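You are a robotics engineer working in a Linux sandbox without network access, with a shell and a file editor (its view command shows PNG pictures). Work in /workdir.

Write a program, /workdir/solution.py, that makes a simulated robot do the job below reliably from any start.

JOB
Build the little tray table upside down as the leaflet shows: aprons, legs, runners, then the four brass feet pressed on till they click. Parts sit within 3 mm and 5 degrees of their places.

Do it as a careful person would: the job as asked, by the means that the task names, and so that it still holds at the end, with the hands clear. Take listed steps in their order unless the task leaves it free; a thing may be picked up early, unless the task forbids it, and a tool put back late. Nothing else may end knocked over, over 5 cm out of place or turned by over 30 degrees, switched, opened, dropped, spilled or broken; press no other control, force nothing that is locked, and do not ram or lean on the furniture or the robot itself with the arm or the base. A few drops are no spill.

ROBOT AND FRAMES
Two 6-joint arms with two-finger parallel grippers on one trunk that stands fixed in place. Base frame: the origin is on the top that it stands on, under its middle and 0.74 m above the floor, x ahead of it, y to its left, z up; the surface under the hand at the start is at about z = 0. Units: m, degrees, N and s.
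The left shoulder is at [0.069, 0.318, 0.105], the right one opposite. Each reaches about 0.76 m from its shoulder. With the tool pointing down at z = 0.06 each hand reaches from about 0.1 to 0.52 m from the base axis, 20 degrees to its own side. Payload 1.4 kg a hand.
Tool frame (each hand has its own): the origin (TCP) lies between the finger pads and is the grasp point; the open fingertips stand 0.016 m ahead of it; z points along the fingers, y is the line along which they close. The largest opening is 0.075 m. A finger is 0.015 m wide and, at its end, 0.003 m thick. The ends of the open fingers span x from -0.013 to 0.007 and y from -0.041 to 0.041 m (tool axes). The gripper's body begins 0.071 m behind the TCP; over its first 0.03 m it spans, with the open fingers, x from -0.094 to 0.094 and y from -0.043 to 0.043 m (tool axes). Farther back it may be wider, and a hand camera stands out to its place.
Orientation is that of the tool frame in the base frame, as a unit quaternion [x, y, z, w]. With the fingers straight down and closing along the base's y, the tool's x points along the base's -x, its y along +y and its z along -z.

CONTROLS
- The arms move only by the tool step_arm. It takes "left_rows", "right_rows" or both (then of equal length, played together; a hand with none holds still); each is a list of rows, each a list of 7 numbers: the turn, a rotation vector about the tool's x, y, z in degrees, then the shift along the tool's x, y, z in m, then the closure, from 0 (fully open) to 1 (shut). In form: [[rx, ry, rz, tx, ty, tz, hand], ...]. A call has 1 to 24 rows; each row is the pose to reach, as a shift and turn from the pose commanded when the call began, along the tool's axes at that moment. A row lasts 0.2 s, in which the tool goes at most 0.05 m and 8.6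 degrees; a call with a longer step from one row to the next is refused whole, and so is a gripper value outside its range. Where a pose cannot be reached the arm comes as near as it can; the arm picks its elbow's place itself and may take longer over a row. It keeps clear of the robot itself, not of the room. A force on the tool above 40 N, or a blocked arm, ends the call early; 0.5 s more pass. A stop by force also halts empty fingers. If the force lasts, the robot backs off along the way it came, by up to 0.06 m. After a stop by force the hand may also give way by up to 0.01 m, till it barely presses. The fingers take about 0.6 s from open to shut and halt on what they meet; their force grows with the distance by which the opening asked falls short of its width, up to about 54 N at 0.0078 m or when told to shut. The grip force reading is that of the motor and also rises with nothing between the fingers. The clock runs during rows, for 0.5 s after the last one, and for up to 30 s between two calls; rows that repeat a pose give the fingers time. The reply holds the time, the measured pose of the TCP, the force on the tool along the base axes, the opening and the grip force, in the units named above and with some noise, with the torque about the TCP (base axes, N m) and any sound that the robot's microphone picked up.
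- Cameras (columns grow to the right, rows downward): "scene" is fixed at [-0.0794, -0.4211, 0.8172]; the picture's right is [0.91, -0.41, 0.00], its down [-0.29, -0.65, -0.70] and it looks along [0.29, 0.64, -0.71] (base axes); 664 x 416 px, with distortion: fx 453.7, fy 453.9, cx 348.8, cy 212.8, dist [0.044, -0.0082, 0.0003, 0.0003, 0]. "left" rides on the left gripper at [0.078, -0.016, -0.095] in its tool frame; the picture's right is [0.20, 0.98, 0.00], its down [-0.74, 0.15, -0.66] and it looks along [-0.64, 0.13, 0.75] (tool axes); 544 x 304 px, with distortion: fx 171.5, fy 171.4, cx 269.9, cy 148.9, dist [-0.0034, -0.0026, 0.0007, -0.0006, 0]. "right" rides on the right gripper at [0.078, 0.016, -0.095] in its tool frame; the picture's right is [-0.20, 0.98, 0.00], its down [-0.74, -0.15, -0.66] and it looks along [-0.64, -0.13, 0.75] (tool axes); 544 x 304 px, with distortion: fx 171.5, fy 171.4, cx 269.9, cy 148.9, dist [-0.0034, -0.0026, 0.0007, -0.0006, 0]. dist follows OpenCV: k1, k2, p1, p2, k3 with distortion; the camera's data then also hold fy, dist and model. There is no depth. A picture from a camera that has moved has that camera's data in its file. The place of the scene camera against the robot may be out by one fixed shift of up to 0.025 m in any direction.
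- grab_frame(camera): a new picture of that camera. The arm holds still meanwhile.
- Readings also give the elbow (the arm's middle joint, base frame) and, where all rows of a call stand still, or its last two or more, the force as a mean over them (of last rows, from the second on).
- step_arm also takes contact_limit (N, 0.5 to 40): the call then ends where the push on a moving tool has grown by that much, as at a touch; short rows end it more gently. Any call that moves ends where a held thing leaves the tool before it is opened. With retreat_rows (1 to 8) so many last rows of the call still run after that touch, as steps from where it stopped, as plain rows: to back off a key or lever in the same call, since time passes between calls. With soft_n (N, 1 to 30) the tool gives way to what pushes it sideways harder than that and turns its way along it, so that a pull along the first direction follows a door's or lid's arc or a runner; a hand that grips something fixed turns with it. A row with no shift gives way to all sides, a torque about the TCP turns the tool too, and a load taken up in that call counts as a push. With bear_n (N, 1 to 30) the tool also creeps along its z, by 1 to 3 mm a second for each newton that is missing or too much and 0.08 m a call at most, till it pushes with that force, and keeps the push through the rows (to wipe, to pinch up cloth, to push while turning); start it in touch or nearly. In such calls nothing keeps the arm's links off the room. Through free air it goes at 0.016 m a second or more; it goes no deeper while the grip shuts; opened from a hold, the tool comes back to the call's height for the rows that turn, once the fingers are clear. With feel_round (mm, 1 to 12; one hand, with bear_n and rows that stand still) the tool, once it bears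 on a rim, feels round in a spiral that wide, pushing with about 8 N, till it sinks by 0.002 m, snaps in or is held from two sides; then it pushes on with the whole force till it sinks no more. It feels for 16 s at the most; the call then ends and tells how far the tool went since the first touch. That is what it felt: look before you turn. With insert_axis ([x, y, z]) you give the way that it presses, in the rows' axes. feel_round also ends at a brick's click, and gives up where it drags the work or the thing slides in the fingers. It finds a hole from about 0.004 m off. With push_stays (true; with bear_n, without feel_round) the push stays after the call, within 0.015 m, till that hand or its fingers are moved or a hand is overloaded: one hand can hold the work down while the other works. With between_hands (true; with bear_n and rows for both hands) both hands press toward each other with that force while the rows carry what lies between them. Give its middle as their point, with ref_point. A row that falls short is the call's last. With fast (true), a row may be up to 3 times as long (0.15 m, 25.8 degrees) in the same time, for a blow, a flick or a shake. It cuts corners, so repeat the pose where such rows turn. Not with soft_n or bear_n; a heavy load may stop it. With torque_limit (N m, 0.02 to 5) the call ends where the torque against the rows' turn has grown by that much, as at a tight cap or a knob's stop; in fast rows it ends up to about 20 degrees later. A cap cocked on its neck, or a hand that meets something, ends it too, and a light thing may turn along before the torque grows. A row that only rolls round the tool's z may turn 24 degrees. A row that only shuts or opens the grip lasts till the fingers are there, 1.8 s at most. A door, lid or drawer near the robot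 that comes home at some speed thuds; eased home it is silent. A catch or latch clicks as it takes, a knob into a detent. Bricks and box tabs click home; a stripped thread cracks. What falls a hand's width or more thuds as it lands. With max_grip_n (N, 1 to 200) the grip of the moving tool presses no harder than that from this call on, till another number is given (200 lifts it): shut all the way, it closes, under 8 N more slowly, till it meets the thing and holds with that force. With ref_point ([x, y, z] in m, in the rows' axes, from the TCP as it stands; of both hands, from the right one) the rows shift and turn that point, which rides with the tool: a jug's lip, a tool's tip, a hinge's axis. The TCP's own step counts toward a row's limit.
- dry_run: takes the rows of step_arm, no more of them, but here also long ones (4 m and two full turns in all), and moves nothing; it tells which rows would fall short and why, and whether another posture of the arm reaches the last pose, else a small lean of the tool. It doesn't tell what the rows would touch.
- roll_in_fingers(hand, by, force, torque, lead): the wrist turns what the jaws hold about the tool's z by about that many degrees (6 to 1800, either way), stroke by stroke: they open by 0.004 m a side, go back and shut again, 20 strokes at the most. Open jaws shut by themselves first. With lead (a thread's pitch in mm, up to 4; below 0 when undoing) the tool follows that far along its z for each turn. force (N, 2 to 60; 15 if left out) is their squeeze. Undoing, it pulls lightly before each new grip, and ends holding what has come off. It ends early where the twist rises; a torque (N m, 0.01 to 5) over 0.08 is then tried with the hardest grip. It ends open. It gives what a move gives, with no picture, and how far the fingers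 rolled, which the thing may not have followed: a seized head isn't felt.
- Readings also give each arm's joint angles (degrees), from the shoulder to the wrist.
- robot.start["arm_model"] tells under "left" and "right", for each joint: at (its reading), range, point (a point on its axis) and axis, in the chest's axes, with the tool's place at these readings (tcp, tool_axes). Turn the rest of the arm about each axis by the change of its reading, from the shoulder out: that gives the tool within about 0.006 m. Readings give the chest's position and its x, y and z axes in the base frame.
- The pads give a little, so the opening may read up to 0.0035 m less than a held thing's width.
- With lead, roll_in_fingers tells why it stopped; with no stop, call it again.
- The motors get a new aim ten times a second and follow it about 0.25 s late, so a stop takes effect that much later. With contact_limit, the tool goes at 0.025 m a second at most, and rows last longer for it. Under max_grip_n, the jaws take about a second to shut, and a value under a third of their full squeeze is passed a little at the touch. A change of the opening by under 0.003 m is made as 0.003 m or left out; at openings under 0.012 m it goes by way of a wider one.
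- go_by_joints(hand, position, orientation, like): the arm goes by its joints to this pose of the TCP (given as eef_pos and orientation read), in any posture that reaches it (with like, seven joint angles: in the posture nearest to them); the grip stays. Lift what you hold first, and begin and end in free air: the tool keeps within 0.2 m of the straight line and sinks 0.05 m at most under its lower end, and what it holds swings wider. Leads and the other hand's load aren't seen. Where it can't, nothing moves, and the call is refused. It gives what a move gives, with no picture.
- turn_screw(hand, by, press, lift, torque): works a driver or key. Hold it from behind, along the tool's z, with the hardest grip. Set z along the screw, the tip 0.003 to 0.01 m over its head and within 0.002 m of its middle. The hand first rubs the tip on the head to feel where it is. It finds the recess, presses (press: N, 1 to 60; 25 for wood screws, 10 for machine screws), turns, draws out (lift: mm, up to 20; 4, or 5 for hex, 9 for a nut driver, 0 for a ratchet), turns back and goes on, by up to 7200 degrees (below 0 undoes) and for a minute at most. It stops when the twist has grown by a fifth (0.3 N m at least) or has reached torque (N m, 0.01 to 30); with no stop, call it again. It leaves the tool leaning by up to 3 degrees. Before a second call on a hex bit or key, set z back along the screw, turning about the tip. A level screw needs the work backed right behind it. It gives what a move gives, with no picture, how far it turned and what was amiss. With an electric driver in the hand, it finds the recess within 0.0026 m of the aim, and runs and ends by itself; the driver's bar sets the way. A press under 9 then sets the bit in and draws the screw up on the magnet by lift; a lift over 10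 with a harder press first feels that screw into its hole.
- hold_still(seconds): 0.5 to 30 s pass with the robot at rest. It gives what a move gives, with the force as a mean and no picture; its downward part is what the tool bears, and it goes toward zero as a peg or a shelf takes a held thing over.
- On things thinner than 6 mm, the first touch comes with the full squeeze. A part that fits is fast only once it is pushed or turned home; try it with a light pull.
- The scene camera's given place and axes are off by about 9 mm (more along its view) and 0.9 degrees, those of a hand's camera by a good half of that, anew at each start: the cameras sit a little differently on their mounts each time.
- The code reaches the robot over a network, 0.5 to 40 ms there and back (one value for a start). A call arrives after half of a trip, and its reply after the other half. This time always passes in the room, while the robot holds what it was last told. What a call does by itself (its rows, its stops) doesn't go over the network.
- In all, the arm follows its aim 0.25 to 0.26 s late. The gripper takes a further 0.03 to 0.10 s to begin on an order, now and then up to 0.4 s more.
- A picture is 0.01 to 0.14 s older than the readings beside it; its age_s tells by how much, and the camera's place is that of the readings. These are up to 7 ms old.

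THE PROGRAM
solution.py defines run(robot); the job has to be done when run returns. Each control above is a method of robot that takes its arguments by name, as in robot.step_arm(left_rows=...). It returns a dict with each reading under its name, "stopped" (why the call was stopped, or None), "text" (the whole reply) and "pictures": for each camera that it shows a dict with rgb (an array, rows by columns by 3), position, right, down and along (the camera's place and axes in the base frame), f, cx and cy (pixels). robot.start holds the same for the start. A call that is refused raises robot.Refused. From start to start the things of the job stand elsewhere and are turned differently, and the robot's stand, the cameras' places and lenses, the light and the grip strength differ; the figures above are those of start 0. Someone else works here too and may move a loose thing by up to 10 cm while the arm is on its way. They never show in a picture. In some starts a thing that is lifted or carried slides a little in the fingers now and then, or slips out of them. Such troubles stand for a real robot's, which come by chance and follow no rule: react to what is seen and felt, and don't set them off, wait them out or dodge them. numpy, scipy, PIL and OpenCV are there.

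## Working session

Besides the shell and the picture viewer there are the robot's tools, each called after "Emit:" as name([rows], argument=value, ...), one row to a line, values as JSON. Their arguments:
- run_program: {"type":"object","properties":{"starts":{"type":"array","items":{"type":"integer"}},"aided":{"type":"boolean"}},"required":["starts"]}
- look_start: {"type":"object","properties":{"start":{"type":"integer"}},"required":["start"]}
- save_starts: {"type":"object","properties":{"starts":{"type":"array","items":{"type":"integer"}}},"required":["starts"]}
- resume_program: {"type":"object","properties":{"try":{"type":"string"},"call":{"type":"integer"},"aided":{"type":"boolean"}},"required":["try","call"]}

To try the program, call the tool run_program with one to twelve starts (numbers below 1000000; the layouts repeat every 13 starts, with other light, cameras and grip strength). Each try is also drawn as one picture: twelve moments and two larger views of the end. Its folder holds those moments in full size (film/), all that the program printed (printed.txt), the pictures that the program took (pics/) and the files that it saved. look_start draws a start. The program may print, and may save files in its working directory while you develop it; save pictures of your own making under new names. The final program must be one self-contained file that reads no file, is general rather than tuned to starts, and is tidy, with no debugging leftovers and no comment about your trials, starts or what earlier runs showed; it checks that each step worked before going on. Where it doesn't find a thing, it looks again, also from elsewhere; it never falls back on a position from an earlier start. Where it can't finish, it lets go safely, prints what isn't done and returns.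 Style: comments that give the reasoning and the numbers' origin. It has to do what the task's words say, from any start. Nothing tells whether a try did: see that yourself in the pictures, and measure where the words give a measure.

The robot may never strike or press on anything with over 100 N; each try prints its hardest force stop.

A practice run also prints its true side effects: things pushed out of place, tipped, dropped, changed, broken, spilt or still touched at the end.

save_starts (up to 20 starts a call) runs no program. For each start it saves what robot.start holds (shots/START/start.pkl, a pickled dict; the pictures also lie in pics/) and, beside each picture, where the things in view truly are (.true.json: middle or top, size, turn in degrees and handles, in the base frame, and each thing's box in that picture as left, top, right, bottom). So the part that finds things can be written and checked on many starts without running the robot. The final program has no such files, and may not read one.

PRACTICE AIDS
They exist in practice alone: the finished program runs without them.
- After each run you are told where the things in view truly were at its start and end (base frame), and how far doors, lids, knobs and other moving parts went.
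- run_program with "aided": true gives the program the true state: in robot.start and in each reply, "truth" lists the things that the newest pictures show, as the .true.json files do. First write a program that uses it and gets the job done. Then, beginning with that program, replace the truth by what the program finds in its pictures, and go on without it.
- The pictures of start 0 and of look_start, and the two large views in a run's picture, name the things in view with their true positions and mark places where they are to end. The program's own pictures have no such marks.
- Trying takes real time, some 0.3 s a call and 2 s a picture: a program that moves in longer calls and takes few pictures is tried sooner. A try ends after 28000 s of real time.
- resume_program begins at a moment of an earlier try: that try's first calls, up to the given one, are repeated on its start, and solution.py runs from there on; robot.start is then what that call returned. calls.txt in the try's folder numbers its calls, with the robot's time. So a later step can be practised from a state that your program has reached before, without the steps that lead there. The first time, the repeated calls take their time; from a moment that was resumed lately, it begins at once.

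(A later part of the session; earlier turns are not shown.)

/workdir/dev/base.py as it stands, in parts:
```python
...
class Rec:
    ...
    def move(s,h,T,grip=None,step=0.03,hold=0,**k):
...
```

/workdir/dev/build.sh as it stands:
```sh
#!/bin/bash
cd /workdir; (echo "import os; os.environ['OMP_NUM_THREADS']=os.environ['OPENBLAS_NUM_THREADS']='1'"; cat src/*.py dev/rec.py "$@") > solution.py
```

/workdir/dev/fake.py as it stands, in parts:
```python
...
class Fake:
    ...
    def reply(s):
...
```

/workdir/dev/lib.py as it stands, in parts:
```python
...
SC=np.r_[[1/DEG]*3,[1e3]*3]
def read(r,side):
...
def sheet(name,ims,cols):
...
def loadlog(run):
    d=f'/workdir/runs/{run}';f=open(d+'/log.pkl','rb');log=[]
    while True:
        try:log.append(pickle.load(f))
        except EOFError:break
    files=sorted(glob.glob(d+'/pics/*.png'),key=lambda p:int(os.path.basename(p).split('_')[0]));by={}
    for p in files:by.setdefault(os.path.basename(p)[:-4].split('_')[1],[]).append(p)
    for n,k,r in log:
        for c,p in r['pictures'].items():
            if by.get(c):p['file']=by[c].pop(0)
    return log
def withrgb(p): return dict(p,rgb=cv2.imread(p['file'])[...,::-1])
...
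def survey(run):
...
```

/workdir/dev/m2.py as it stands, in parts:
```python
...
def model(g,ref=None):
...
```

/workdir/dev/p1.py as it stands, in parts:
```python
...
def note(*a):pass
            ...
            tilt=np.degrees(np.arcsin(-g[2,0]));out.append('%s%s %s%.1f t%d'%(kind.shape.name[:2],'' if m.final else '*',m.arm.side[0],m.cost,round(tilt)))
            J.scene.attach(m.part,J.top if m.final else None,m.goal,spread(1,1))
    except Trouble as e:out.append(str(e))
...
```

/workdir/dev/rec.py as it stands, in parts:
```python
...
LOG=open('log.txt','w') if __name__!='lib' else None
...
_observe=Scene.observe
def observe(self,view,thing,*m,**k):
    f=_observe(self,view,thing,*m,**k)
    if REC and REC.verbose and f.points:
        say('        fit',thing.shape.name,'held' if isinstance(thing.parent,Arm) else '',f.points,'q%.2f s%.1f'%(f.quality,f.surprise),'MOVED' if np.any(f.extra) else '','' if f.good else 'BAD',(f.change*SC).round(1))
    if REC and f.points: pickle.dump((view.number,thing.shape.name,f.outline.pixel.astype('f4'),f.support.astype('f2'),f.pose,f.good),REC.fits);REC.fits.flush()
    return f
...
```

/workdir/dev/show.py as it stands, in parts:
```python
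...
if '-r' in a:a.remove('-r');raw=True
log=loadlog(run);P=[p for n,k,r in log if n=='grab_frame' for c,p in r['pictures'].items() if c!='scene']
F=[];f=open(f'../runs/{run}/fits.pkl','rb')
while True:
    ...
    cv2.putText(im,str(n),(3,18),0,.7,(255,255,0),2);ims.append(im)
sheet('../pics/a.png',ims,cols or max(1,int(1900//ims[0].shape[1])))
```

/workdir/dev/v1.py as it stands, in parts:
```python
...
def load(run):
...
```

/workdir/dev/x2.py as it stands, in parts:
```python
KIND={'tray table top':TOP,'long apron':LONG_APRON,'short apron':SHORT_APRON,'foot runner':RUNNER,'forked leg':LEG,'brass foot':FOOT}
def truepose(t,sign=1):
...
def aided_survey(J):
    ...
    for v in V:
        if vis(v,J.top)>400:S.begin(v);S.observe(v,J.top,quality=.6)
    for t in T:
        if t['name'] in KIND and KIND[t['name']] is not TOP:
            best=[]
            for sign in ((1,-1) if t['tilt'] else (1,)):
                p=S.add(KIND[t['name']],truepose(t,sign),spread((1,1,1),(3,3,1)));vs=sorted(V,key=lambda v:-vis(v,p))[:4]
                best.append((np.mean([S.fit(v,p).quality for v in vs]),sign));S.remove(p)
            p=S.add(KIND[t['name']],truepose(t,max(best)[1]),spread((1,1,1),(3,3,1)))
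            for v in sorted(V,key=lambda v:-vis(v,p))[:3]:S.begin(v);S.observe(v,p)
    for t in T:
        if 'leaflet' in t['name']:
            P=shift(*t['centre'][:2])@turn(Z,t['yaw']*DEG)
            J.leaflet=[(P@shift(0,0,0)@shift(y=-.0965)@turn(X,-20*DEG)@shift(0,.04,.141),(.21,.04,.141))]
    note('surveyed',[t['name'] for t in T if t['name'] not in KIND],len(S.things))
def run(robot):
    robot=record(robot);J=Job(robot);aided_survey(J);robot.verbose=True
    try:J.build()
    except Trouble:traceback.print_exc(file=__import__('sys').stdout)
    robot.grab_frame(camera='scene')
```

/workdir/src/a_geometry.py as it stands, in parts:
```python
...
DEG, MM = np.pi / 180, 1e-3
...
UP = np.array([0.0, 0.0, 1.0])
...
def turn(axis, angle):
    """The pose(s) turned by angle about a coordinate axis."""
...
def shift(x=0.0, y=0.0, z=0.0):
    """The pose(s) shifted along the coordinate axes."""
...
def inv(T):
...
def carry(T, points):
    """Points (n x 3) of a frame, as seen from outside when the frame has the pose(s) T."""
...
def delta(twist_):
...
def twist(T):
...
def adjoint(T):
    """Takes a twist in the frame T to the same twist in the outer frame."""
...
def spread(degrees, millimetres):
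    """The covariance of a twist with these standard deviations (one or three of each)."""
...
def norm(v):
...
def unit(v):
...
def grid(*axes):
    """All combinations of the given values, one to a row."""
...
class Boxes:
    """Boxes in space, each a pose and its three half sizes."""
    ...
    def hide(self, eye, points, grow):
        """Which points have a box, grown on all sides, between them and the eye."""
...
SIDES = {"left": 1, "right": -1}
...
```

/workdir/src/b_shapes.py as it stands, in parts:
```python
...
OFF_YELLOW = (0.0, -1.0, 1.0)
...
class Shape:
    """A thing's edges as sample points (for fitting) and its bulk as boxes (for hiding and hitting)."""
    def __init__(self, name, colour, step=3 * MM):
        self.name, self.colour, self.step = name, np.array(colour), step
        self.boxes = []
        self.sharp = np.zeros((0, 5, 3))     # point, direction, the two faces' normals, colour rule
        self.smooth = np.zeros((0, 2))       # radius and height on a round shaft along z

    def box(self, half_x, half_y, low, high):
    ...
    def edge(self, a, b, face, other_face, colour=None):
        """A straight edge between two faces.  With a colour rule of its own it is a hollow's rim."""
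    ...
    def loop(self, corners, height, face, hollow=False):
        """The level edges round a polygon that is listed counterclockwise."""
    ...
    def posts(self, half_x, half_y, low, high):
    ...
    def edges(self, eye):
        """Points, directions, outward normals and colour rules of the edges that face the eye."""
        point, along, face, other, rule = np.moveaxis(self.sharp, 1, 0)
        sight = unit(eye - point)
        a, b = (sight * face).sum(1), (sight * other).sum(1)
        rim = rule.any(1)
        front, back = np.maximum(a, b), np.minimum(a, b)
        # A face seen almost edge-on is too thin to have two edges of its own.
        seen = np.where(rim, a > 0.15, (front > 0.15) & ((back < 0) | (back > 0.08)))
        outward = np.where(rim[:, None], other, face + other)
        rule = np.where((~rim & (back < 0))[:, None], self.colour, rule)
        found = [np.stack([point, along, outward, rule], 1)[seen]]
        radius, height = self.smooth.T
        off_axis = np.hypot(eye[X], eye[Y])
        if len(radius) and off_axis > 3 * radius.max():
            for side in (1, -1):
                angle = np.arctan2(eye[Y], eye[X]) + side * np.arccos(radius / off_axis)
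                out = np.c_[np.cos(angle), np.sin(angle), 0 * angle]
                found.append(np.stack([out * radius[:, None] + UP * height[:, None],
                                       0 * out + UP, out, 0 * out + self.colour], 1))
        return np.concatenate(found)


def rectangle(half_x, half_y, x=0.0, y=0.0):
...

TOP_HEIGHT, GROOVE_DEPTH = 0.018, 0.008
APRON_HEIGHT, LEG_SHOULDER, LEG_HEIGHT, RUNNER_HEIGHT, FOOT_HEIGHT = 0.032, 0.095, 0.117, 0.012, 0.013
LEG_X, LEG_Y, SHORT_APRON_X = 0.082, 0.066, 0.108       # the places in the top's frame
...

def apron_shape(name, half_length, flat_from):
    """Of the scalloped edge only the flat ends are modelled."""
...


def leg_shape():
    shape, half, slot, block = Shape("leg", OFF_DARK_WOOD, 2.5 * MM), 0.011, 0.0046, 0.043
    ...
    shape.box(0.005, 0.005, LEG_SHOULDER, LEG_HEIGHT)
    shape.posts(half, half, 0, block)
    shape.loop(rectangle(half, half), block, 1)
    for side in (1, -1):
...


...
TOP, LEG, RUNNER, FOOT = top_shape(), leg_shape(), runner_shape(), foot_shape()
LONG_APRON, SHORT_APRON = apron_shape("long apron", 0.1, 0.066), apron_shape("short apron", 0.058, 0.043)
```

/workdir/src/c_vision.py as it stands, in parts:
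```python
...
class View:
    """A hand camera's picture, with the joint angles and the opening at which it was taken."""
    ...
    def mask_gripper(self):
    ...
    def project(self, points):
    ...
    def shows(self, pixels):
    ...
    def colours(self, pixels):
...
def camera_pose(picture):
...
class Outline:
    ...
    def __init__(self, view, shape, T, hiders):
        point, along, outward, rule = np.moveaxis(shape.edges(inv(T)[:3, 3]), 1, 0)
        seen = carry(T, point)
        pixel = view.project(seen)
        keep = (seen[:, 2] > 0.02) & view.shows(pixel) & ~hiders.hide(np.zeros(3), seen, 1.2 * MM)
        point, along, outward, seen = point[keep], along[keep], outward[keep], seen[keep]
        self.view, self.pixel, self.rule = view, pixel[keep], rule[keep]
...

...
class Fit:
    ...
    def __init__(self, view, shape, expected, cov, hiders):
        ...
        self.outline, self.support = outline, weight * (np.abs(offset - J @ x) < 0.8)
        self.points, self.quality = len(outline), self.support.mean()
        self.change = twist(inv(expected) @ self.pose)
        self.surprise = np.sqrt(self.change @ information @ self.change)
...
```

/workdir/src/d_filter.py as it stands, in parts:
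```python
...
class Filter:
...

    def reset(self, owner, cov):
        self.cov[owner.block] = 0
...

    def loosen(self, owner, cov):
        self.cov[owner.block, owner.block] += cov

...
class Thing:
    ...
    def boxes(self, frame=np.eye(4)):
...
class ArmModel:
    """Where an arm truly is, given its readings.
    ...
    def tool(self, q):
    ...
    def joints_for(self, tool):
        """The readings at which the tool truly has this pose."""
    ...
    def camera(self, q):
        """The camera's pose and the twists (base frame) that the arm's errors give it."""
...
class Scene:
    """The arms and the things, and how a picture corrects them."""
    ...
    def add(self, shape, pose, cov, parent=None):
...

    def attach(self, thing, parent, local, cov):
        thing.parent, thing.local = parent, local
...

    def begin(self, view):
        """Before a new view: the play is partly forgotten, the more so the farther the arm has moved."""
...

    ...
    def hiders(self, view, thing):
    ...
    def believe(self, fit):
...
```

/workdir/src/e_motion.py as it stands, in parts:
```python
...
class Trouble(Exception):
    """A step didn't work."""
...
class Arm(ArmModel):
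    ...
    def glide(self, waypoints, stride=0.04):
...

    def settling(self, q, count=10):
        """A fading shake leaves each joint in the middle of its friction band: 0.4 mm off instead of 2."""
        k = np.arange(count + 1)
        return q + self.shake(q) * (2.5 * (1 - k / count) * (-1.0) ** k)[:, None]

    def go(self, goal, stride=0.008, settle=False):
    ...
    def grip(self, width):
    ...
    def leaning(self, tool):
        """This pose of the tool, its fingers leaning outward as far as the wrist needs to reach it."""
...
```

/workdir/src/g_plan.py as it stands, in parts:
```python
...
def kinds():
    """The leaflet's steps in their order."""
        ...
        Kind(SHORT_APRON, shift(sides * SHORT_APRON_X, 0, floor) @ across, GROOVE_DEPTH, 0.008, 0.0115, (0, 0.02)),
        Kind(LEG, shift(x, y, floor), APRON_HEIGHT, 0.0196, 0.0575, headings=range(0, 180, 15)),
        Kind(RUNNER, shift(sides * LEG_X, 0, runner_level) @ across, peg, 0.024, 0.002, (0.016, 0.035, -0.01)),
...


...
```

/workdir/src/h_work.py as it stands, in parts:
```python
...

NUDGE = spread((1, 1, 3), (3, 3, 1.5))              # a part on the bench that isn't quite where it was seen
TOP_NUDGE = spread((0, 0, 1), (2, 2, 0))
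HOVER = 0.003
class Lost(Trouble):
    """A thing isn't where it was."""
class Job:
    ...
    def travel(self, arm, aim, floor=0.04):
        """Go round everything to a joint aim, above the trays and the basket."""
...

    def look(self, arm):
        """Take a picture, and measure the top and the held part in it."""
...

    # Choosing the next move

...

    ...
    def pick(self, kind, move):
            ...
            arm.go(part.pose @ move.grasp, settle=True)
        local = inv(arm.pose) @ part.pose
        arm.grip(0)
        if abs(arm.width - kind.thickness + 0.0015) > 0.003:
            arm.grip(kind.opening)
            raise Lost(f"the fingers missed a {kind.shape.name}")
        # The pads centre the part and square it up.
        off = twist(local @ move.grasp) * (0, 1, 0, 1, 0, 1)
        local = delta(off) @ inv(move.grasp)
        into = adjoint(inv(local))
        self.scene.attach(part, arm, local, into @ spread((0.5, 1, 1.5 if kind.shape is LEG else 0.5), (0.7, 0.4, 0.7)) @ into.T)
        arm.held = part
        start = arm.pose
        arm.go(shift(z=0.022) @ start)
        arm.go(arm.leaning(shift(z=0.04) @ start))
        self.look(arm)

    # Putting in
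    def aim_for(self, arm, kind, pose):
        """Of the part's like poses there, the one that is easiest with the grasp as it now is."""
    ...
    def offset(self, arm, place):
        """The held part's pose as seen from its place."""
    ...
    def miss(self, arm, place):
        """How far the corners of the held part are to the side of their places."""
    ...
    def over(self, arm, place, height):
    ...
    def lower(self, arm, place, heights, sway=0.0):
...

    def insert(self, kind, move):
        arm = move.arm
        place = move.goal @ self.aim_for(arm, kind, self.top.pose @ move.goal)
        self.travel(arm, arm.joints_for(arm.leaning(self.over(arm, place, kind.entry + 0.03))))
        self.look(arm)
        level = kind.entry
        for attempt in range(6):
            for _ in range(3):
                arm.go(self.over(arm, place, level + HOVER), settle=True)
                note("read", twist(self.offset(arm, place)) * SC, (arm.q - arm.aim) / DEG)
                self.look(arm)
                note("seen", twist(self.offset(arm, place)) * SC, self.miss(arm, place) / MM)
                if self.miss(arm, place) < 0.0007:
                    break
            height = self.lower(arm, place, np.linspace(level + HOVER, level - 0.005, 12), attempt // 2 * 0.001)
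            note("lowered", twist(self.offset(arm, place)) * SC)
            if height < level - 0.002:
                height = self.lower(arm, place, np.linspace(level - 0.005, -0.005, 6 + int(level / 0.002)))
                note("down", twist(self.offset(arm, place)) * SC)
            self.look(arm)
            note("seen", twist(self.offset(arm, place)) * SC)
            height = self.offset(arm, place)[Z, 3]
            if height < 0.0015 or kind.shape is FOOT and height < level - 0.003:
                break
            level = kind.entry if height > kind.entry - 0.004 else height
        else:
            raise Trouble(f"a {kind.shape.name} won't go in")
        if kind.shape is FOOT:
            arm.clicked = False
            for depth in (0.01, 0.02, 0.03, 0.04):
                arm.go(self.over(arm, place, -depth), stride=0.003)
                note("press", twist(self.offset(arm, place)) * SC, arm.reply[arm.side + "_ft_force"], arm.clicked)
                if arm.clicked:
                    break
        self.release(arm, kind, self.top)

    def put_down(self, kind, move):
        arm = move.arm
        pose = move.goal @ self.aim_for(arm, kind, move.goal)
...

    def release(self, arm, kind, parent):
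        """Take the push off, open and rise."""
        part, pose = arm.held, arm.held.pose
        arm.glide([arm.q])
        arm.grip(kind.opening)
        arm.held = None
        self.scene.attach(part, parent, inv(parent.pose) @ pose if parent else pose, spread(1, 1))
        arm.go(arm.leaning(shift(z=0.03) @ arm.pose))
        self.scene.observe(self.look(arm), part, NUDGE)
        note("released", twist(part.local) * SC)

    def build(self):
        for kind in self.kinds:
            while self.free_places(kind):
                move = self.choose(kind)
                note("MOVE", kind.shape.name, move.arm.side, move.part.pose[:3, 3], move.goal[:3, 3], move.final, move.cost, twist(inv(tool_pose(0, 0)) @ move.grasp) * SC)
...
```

```bash
cd /workdir/dev && cat > s1.py <<'E'
# side views of the aprons, rectified onto their near face
from lib import *
run='009_start13';log=loadlog(run);st=log[0][2]
arms={s:ArmModel(s,inv(read(st,s))@camera_pose(st['pictures'][s])) for s in SIDES}
P=[(c,p) for n,k,r in log if n=='grab_frame' for c,p in r['pictures'].items() if c!='scene']
F=[];f=open(f'../runs/{run}/fits.pkl','rb')
while True:
    try:F.append(pickle.load(f))
    except EOFError:break
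K=kinds();C=[]
for m,name,px,sup,pose,good in F:
    if name=='top' and good and 57<m<99:
        v=View(withrgb(P[m-1][1]),arms[P[m-1][0]],.02);v.mask_gripper()
        for ki in (0,1):
            for pl in K[ki].places:
                T=pose@pl@shift(z=.001);eye=inv(T)[:3,3];L=K[ki].shape.boxes[0][1][0]
                pts=grid(np.linspace(-L,L,20),[np.sign(eye[1])*.004],[.028]);px=v.project(carry(T,pts))
                C.append((v.shows(px).mean()**2*abs(eye[1])/norm(eye)**2*(carry(T,pts)[:,2].min()>.03),ki,m,v,T,np.sign(eye[1]),L))
ims=[]
for ki in (0,1):
    for c,_,m,v,T,s,L in sorted([c for c in C if c[1]==ki],key=lambda c:-c[0])[:12:3]:
        xs=np.arange(-110,110,.125)*MM;zs=np.arange(42,10,-.125)*MM
        g=np.stack(np.broadcast_arrays(xs[None],s*.004,zs[:,None]),-1)
        im=np.clip(v.colours(v.project(g@T[:3,:3].T+T[:3,3]))*1.5,0,255).astype(np.uint8)
        for x in range(-110,110,10):
            for z in range(12,42,4):cv2.circle(im,((x+110)*8,(42-z)*8),1,(0,255,255) if z!=32 else (255,255,255),-1)
            cv2.putText(im,str(x),((x+110)*8,250),0,.4,(255,255,255))
        ims.append(im);print(m,inv(T)[:3,3])
sheet('../pics/a.png',ims,1)
E
python3 s1.py
```

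```text
58 [ 0.0957 -0.1671  0.1408]
76 [ 0.0099 -0.1606  0.1958]
64 [-0.1487  0.1236  0.2034]
67 [-0.149   0.1225  0.1709]
97 [0.0816 0.1222 0.1405]
94 [0.0829 0.1235 0.1736]
87 [-0.0444 -0.0801  0.1763]
70 [0.0226 0.2493 0.1931]
```

View /workdir/pics/a.png

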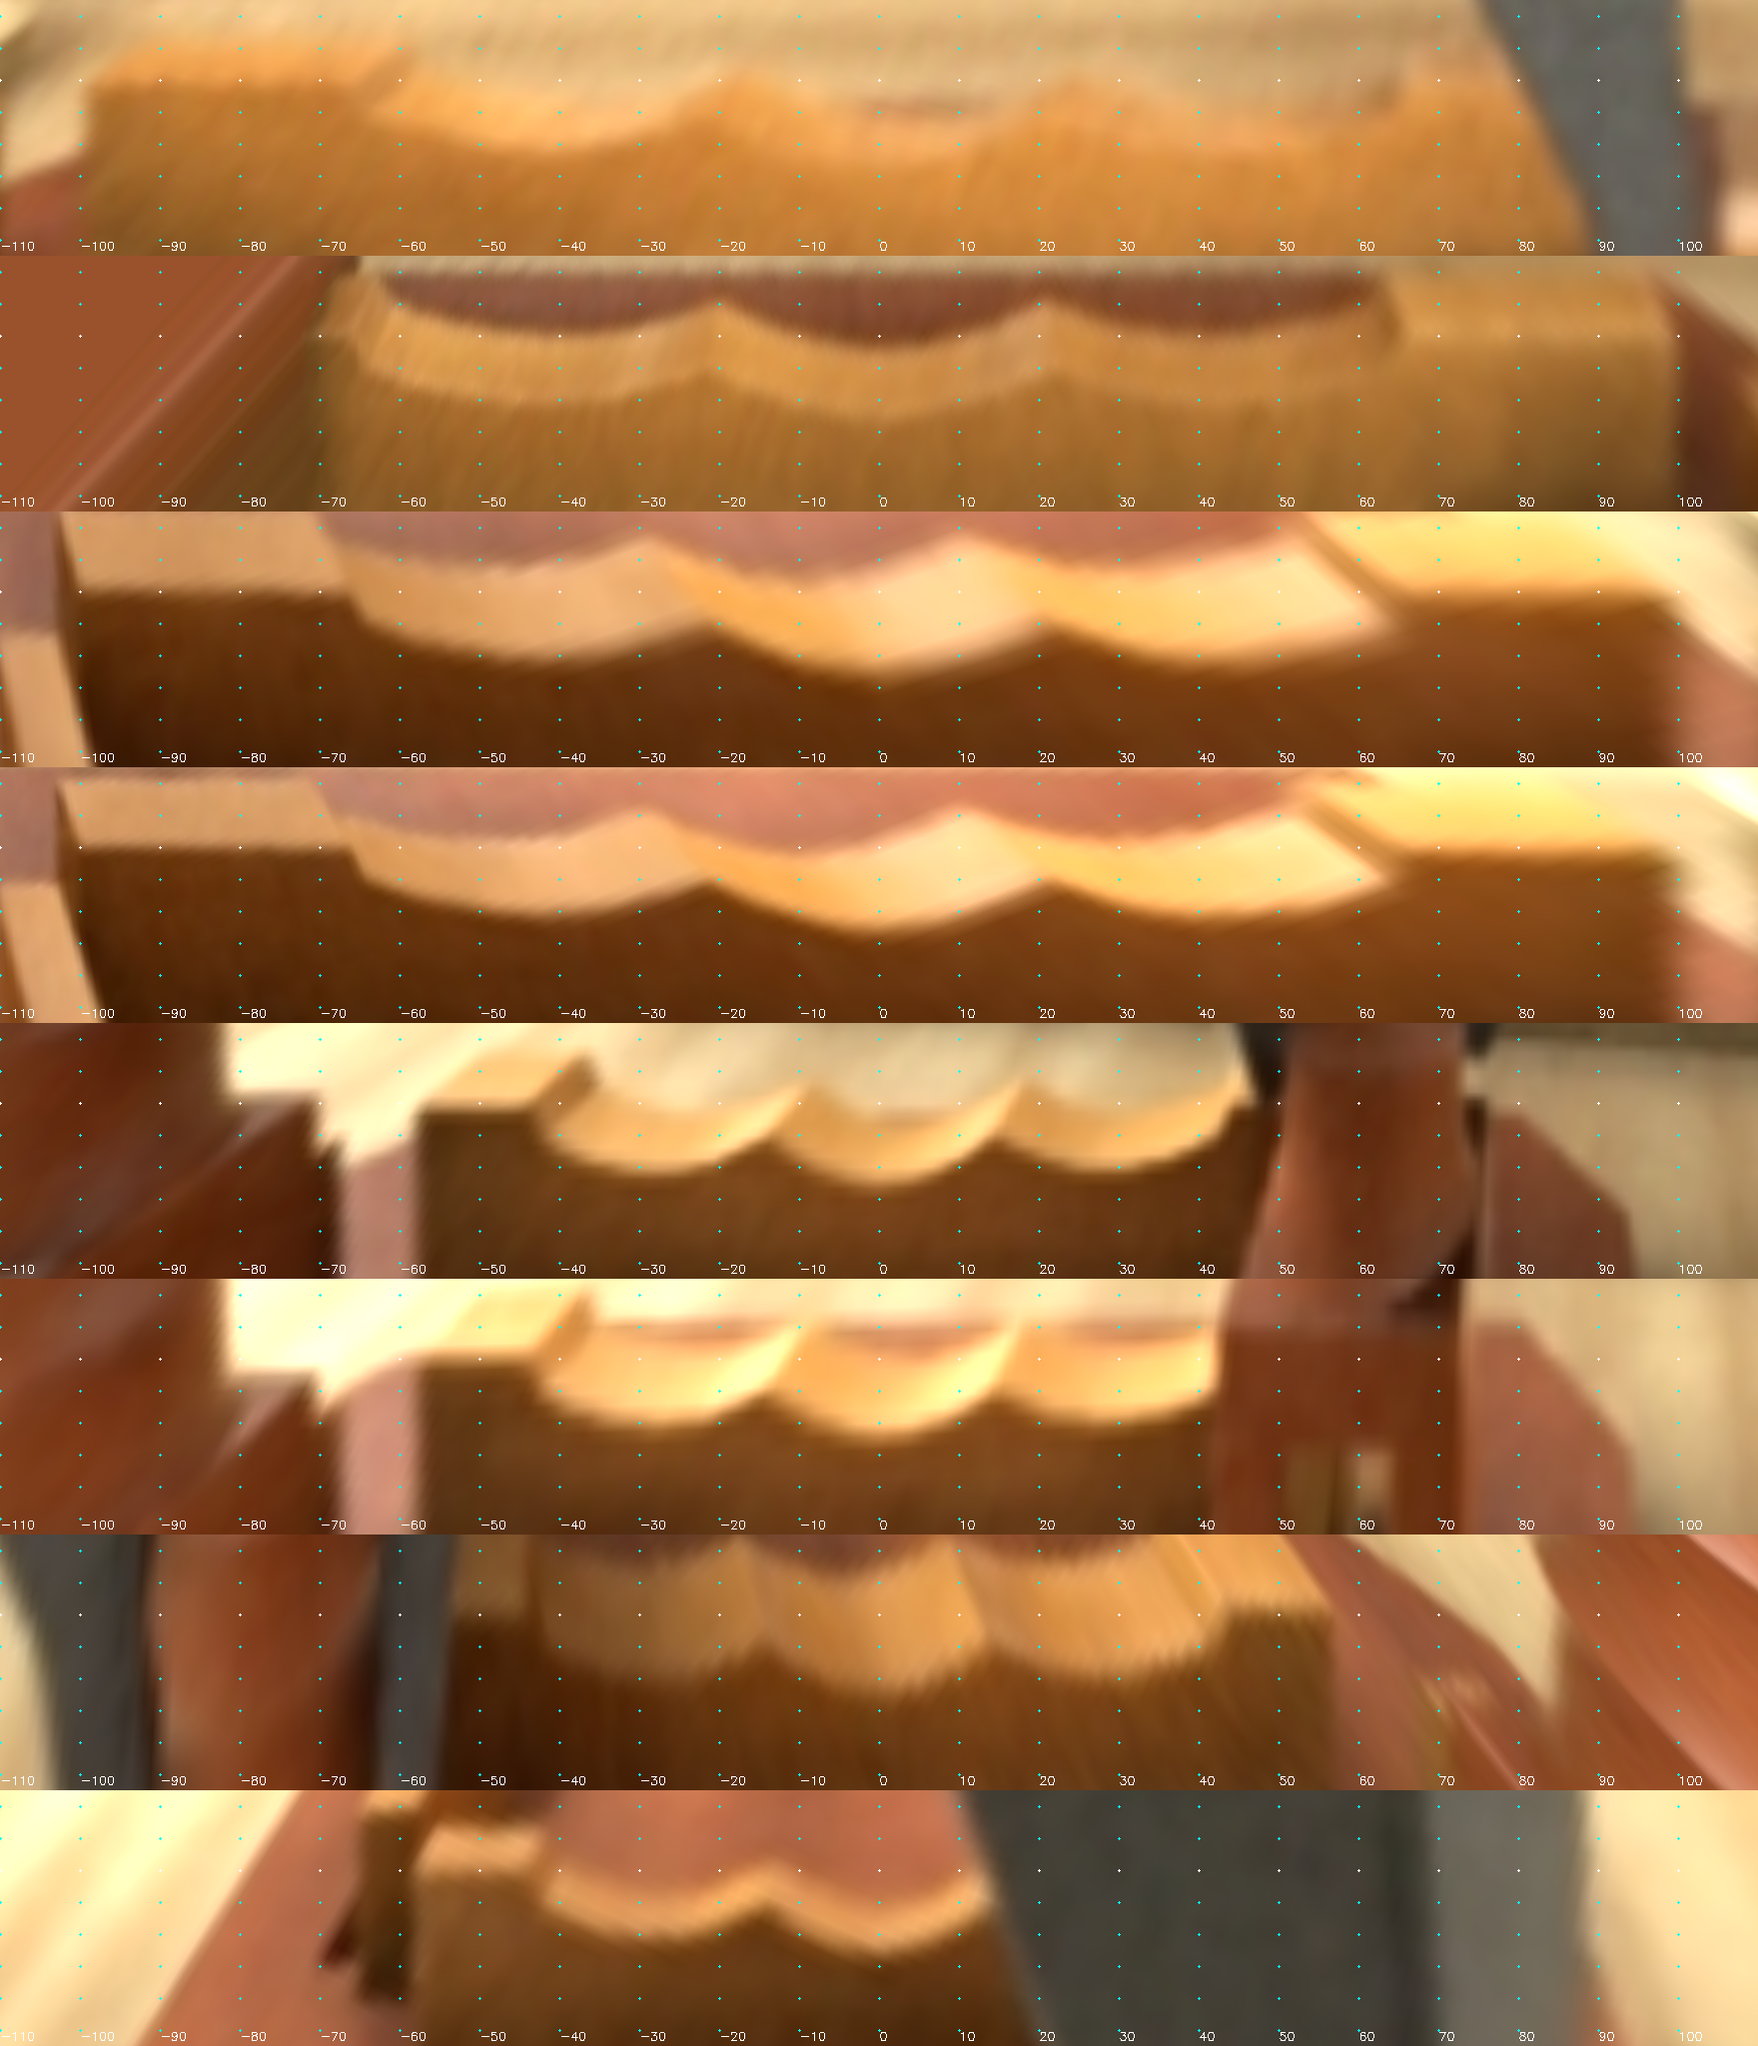

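```bash
cd /workdir && cat > dev/ed.py <<'E'
import os;os.chdir('/workdir/src')
def sub(f,a,b):
    f=[x for x in sorted(os.listdir('.')) if x.startswith(f)][0] if '/' not in f else f
    s=open(f).read();assert s.count(a)==1,(f,a,s.count(a));open(f,'w').write(s.replace(a,b))
def between(f,a,b,new):
    f=[x for x in sorted(os.listdir('.')) if x.startswith(f)][0] if '/' not in f else f
    s=open(f).read();assert s.count(a)==1,(f,a,s.count(a));i=s.index(a);j=s.index(b,i) if b else len(s);open(f,'w').write(s[:i]+new+s[j:])
E
cd dev && python3 - <<'E'
from ed import *
sub('b','''        self.boxes = []
''','''        self.boxes, self.cores = [], []      # cores lie inside it and hide its own far edges
''')
sub('b','''        # A face seen almost edge-on is too thin to have two edges of its own.
        seen = np.where(rim, a > 0.15, (front > 0.15) & ((back < 0) | (back > 0.08)))
''','''        # A face seen almost edge-on is too thin for its inner edge to be told from the outer one.
        seen = np.where(rim, a > 0.15, (front > 0) & ((back <= 0) | (back > 0.1)))
''')
sub('b','(~rim & (back < 0))','(~rim & (back <= 0))')
sub('b','0.018, 0.008\nAPRON_HEIGHT, LEG_SHOULDER, LEG_HEIGHT, RUNNER_HEIGHT, FOOT_HEIGHT = 0.032, 0.095,','0.018, 0.007\nAPRON_HEIGHT, LEG_SHOULDER, LEG_HEIGHT, RUNNER_HEIGHT, FOOT_HEIGHT = 0.032, 0.096,')
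between('b','def apron_shape','def leg_shape','''def apron_shape(name, half_length, scallop):
    """A board whose upper edge has three scallops of that length between two flat ends."""
    shape, half = Shape(name, OFF_YELLOW, 2.5 * MM), 0.004
    shape.box(half_length, half, 0, APRON_HEIGHT)
    shape.loop(rectangle(half_length, half), 0, -1)
    shape.posts(half_length, half, 0, APRON_HEIGHT)
    x = np.arange(0.5, 15.1) / 10
    profile = np.c_[x * scallop, 0.028 - np.where(x < 0.5, 0.006, 0.004) * np.abs(np.cos(np.pi * x))]
    profile = np.r_[profile, [(1.5 * scallop + 0.002, APRON_HEIGHT), (half_length, APRON_HEIGHT)]]
    for end in (1, -1):
        for (xa, za), (xb, zb) in zip(profile, profile[1:]):
            for side in (1, -1):
                shape.edge((end * xa, side * half, za), (end * xb, side * half, zb),
                           unit(np.array([end * (za - zb), 0, xb - xa])), (0, side, 0))
        for x, face in ((half_length, (end, 0, 0)), (profile[-2, 0], (-0.9 * end, 0, 0.45))):
            shape.edge((end * x, -half, APRON_HEIGHT), (end * x, half, APRON_HEIGHT), UP, face)
        shape.cores.append((shift(end * (half_length + profile[-2, 0]) / 2, 0, 0.016),
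                            ((half_length - profile[-2, 0]) / 2 - MM, half - MM / 2, 0.015)))
    return shape


''')
sub('b','''    shape.posts(half, half, 0, block)
''','''    shape.cores = [(shift(z=z) @ turn(Z, angle), (r, r, h)) for angle in np.array([0, 30, 60]) * DEG
                   for z, r, h in ((0.069, 0.006, 0.026), (0.105, 0.003, 0.0105))]
    shape.posts(half, half, 0, block)
''')
sub('b','0.1, 0.066), apron_shape("short apron", 0.058, 0.043)','0.1, 0.0427), apron_shape("short apron", 0.058, 0.028)')
sub('c','''        point, along, outward, rule = np.moveaxis(shape.edges(inv(T)[:3, 3]), 1, 0)
''','''        eye = inv(T)[:3, 3]
        point, along, outward, rule = np.moveaxis(shape.edges(eye), 1, 0)
''')
sub('c','''~hiders.hide(np.zeros(3), seen, 1.2 * MM)
''','''~hiders.hide(np.zeros(3), seen, 1.8 * MM)
        keep &= ~Boxes(shape.cores).hide(eye, point, 0)
''')
sub('c','''        self.points, self.quality = len(outline), self.support.mean()
''','''        # Edges within a thing show only where the light happens to set them off, so they count less.
        self.points = len(outline)
        self.quality = np.average(self.support, weights=np.where(outline.rule.any(1), 1, 0.25))
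''')
between('d','    def attach(','    def begin(','''    def attach(self, thing, parent, kept=np.eye(6), cov=0.0):
        """Hand a thing over to another parent.  Of its error there, kept stays and cov is added."""
        J = self.rows(thing, 1) + self.rows(parent, -1)
        J = kept @ adjoint(inv(thing.pose)) @ J
        thing.local, thing.parent = inv(parent.pose) @ thing.pose if parent else thing.pose, parent
        self.filter.recast(thing, J, cov)

    def rows(self, owner, sign):
        """The twist (base frame) that the filter's errors give to a thing or to an arm's tool."""
        if owner is None:
            return 0.0
        if isinstance(owner, Thing):
            return self.filter.rows((owner, sign * adjoint(owner.pose))) + self.rows(owner.parent, sign)
        columns = owner.camera(owner.q)[1]
        columns[:, owner.SEAT] = 0
        return self.filter.rows((owner, sign * columns))

''')
between('d','    def reset(','    def loosen(','''    def recast(self, owner, J, cov):
        """The owner's error becomes J times the present state, and a new part of this covariance."""
        self.cov[owner.block] = J @ self.cov
        self.cov[:, owner.block] = self.cov @ J.T
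        self.loosen(owner, cov)

''')
between('d','    def observe(',None,'''    def observe(self, view, thing, move=None, quality=0.4, only_moves=False):
        """Fit the thing and believe the fit if it is good.  A move is assumed only if it fits clearly better."""
        fit = self.fit(view, thing)
        if move is not None and fit.merit < 0.85:
            moved = self.fit(view, thing, move)
            if moved.merit > fit.merit + 0.1:
                fit = moved
        fit.good = fit.quality >= quality and fit.surprise < 6
        if fit.good and (fit.extra is move or not only_moves):
            self.believe(fit)
        return fit


''')
sub('e','def settling(self, q, count=10):','def settling(self, q, count=12):')
sub('e','(2.5 * (1 - k / count)','(4 * (1 - k / count)')
sub('g','0.0196, 0.0575','0.018, 0.0575')
sub('h','''NUDGE = spread((1, 1, 3), (3, 3, 1.5))              # a part on the bench that isn't quite where it was seen
''','''NUDGE = spread((0, 0, 3), (3, 3, 0))                # a part on the bench that isn't quite where it was seen
''')
between('h','    def look(','    # Choosing the next','''    def look(self, arm, measure_held=False):
        """Take a picture and measure the top in it, and whether the held part has slid.

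        The held part always looks the same, so measuring it again and again would only pile up
        the errors of its model.
        """
        view = self.view(arm)
        view.mask_gripper()
        self.scene.begin(view)
        view.top_seen = self.scene.observe(view, self.top, TOP_NUDGE, quality=0.55).good
        if arm.held:
            into = adjoint(inv(arm.held.local) @ self.pads(arm))
            slide = into @ spread((0.2, 4, 3 if arm.held.shape is LEG else 0.2), (2.5, 0.2, 3)) @ into.T
            view.held_seen = self.scene.observe(view, arm.held, slide, only_moves=not measure_held).good
        return view

    def pads(self, arm):
        """The tool frame, turned about the line of closing till its z runs along the held part's."""
        x, _, z, _ = arm.held.local[:, Z]
        return turn(Y, np.arctan2(x, z))

''')
between('h','        local = inv(arm.pose) @ part.pose\n','        start = arm.pose','''        arm.grip(0)
        if abs(arm.width - kind.thickness + 0.001) > 0.003:
            arm.grip(kind.opening)
            raise Lost(f"the fingers missed a {kind.shape.name}")
        # The pads centre the part and square it up; a round one keeps its turn.
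        self.scene.attach(part, arm)
        arm.held = part
        kept = np.diag([0, 1, kind.shape in (LEG, FOOT), 1, 0, 1])
        pads = self.pads(arm)
        into = adjoint(inv(part.local) @ pads)
        part.local = pads @ delta(kept @ twist(inv(pads) @ part.local @ move.grasp @ pads)) @ inv(move.grasp @ pads)
        self.scene.attach(part, arm, into @ kept @ np.linalg.inv(into),
                          into @ spread((0.4, 0.15, 1 if kind.shape is LEG else 0.4), (0.3, 0.4, 0.3)) @ into.T)
''')
sub('h','''        arm.go(arm.leaning(shift(z=0.04) @ start))
        self.look(arm)
''','''        arm.go(arm.leaning(shift(z=0.04) @ start))
        self.look(arm, measure_held=True)
''')
between('h','    def insert(','    def put_down(','''    def insert(self, kind, move):
        arm = move.arm
        place = move.goal @ self.aim_for(arm, kind, self.top.pose @ move.goal)
        self.travel(arm, arm.joints_for(arm.leaning(self.over(arm, place, kind.entry + 0.025))))
        self.look(arm, measure_held=kind.shape is not LEG)
        level = kind.entry
        for attempt in range(6):
            for _ in range(2):
                arm.go(self.over(arm, place, level + HOVER), settle=True)
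                note("read", twist(self.offset(arm, place)) * SC, (arm.q - arm.aim) / DEG)
                self.look(arm)
                note("seen", twist(self.offset(arm, place)) * SC, self.miss(arm, place) / MM)
                if self.miss(arm, place) < 0.0015:
                    break
            height = self.lower(arm, place, np.linspace(level + HOVER, level - 0.005, 12), attempt // 2 * 0.001)
            note("lowered", attempt, twist(self.offset(arm, place)) * SC)
            if height < level - 0.002:
                height = self.lower(arm, place, np.linspace(level - 0.005, -0.004, 6 + int(level / 0.003)))
                note("down", twist(self.offset(arm, place)) * SC)
            self.look(arm)
            note("seen", twist(self.offset(arm, place)) * SC)
            height = self.offset(arm, place)[Z, 3]
            if height < 0.0025 or kind.shape is FOOT and height < level - 0.003:
                break
            level = GROOVE_DEPTH if kind.shape is LEG and height < 0.02 else kind.entry
        else:
            raise Trouble(f"a {kind.shape.name} won't go in")
        if kind.shape is FOOT:
            arm.clicked = False
            for depth in (0.008, 0.014, 0.02, 0.03, 0.04):
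                arm.go(self.over(arm, place, -depth), stride=0.003)
                note("press", twist(self.offset(arm, place)) * SC, arm.reply[arm.side + "_ft_force"], arm.clicked, [t for t in arm.reply["text"].split("\\n") if "click" in t or "sound" in t])
                if arm.clicked:
                    break
        self.release(arm, kind, self.top)

''')
between('h','    def release(','    def build(','''    def release(self, arm, kind, parent):
        """Take the push off, open, rise, and look at the part from aside."""
        part = arm.held
        self.scene.attach(part, parent, cov=spread(0.7, 0.7))
        arm.glide([arm.q])
        arm.grip(kind.opening)
        arm.held = None
        arm.go(arm.leaning(shift(z=0.03) @ arm.pose))
        middle = shift(*part.pose[:3, 3])
        asides = [arm.leaning(shift(z=0.02) @ middle @ turn(Z, angle) @ inv(middle) @ arm.pose) for angle in (-50 * DEG, 50 * DEG)]
        self.travel(arm, arm.joints_for(min(asides, key=lambda pose: abs(arm.joints_for(pose)[5]))))
        self.scene.observe(self.look(arm), part, spread(2, 3))
        note("released", twist(part.local) * SC)

''')
sub('../dev/x2.py',"p=S.add(KIND[t['name']],truepose(t,max(best)[1]),spread((1,1,1),(3,3,1)))","""P=truepose(t,max(best)[1]);lv=t['name']!='foot runner'
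            if lv:P[2,3]=round(P[2,3]/.005)*.005
            p=S.add(KIND[t['name']],P,spread((.1,.1,1),(3,3,.2)) if lv else spread((1,1,1),(3,3,1)))""")
sub('../dev/x2.py',"file=__import__('sys').stdout)","file=LOG);print('TROUBLE',__import__('sys').exc_info()[1])")
sub('../dev/p1.py',"J.scene.attach(m.part,J.top if m.final else None,m.goal,spread(1,1))","m.part.parent,m.part.local=J.top if m.final else None,m.goal")
E
cd /workdir && bash dev/build.sh dev/x2.py && cd dev && python3 - <<'E'
from lib import *
# attach there and back keeps pose and covariance
log,arms,V=survey('008_start13');S=Scene(list(arms.values()));a=arms['left'];a.q=V[8].q
t=S.add(LEG,a.pose@shift(z=.05),spread(1,1));c0=S.filter.cov.copy();S.attach(t,a);print(np.sqrt(np.diag(S.filter.cov)[-6:])*SC);S.attach(t,None);print(np.abs(S.filter.cov-c0).max(),len(LONG_APRON.sharp))
E
```

```text
[ 2.241   2.6557  2.5395 16.0517  9.4495  4.7301]
1.138838371326993e-18 342
```

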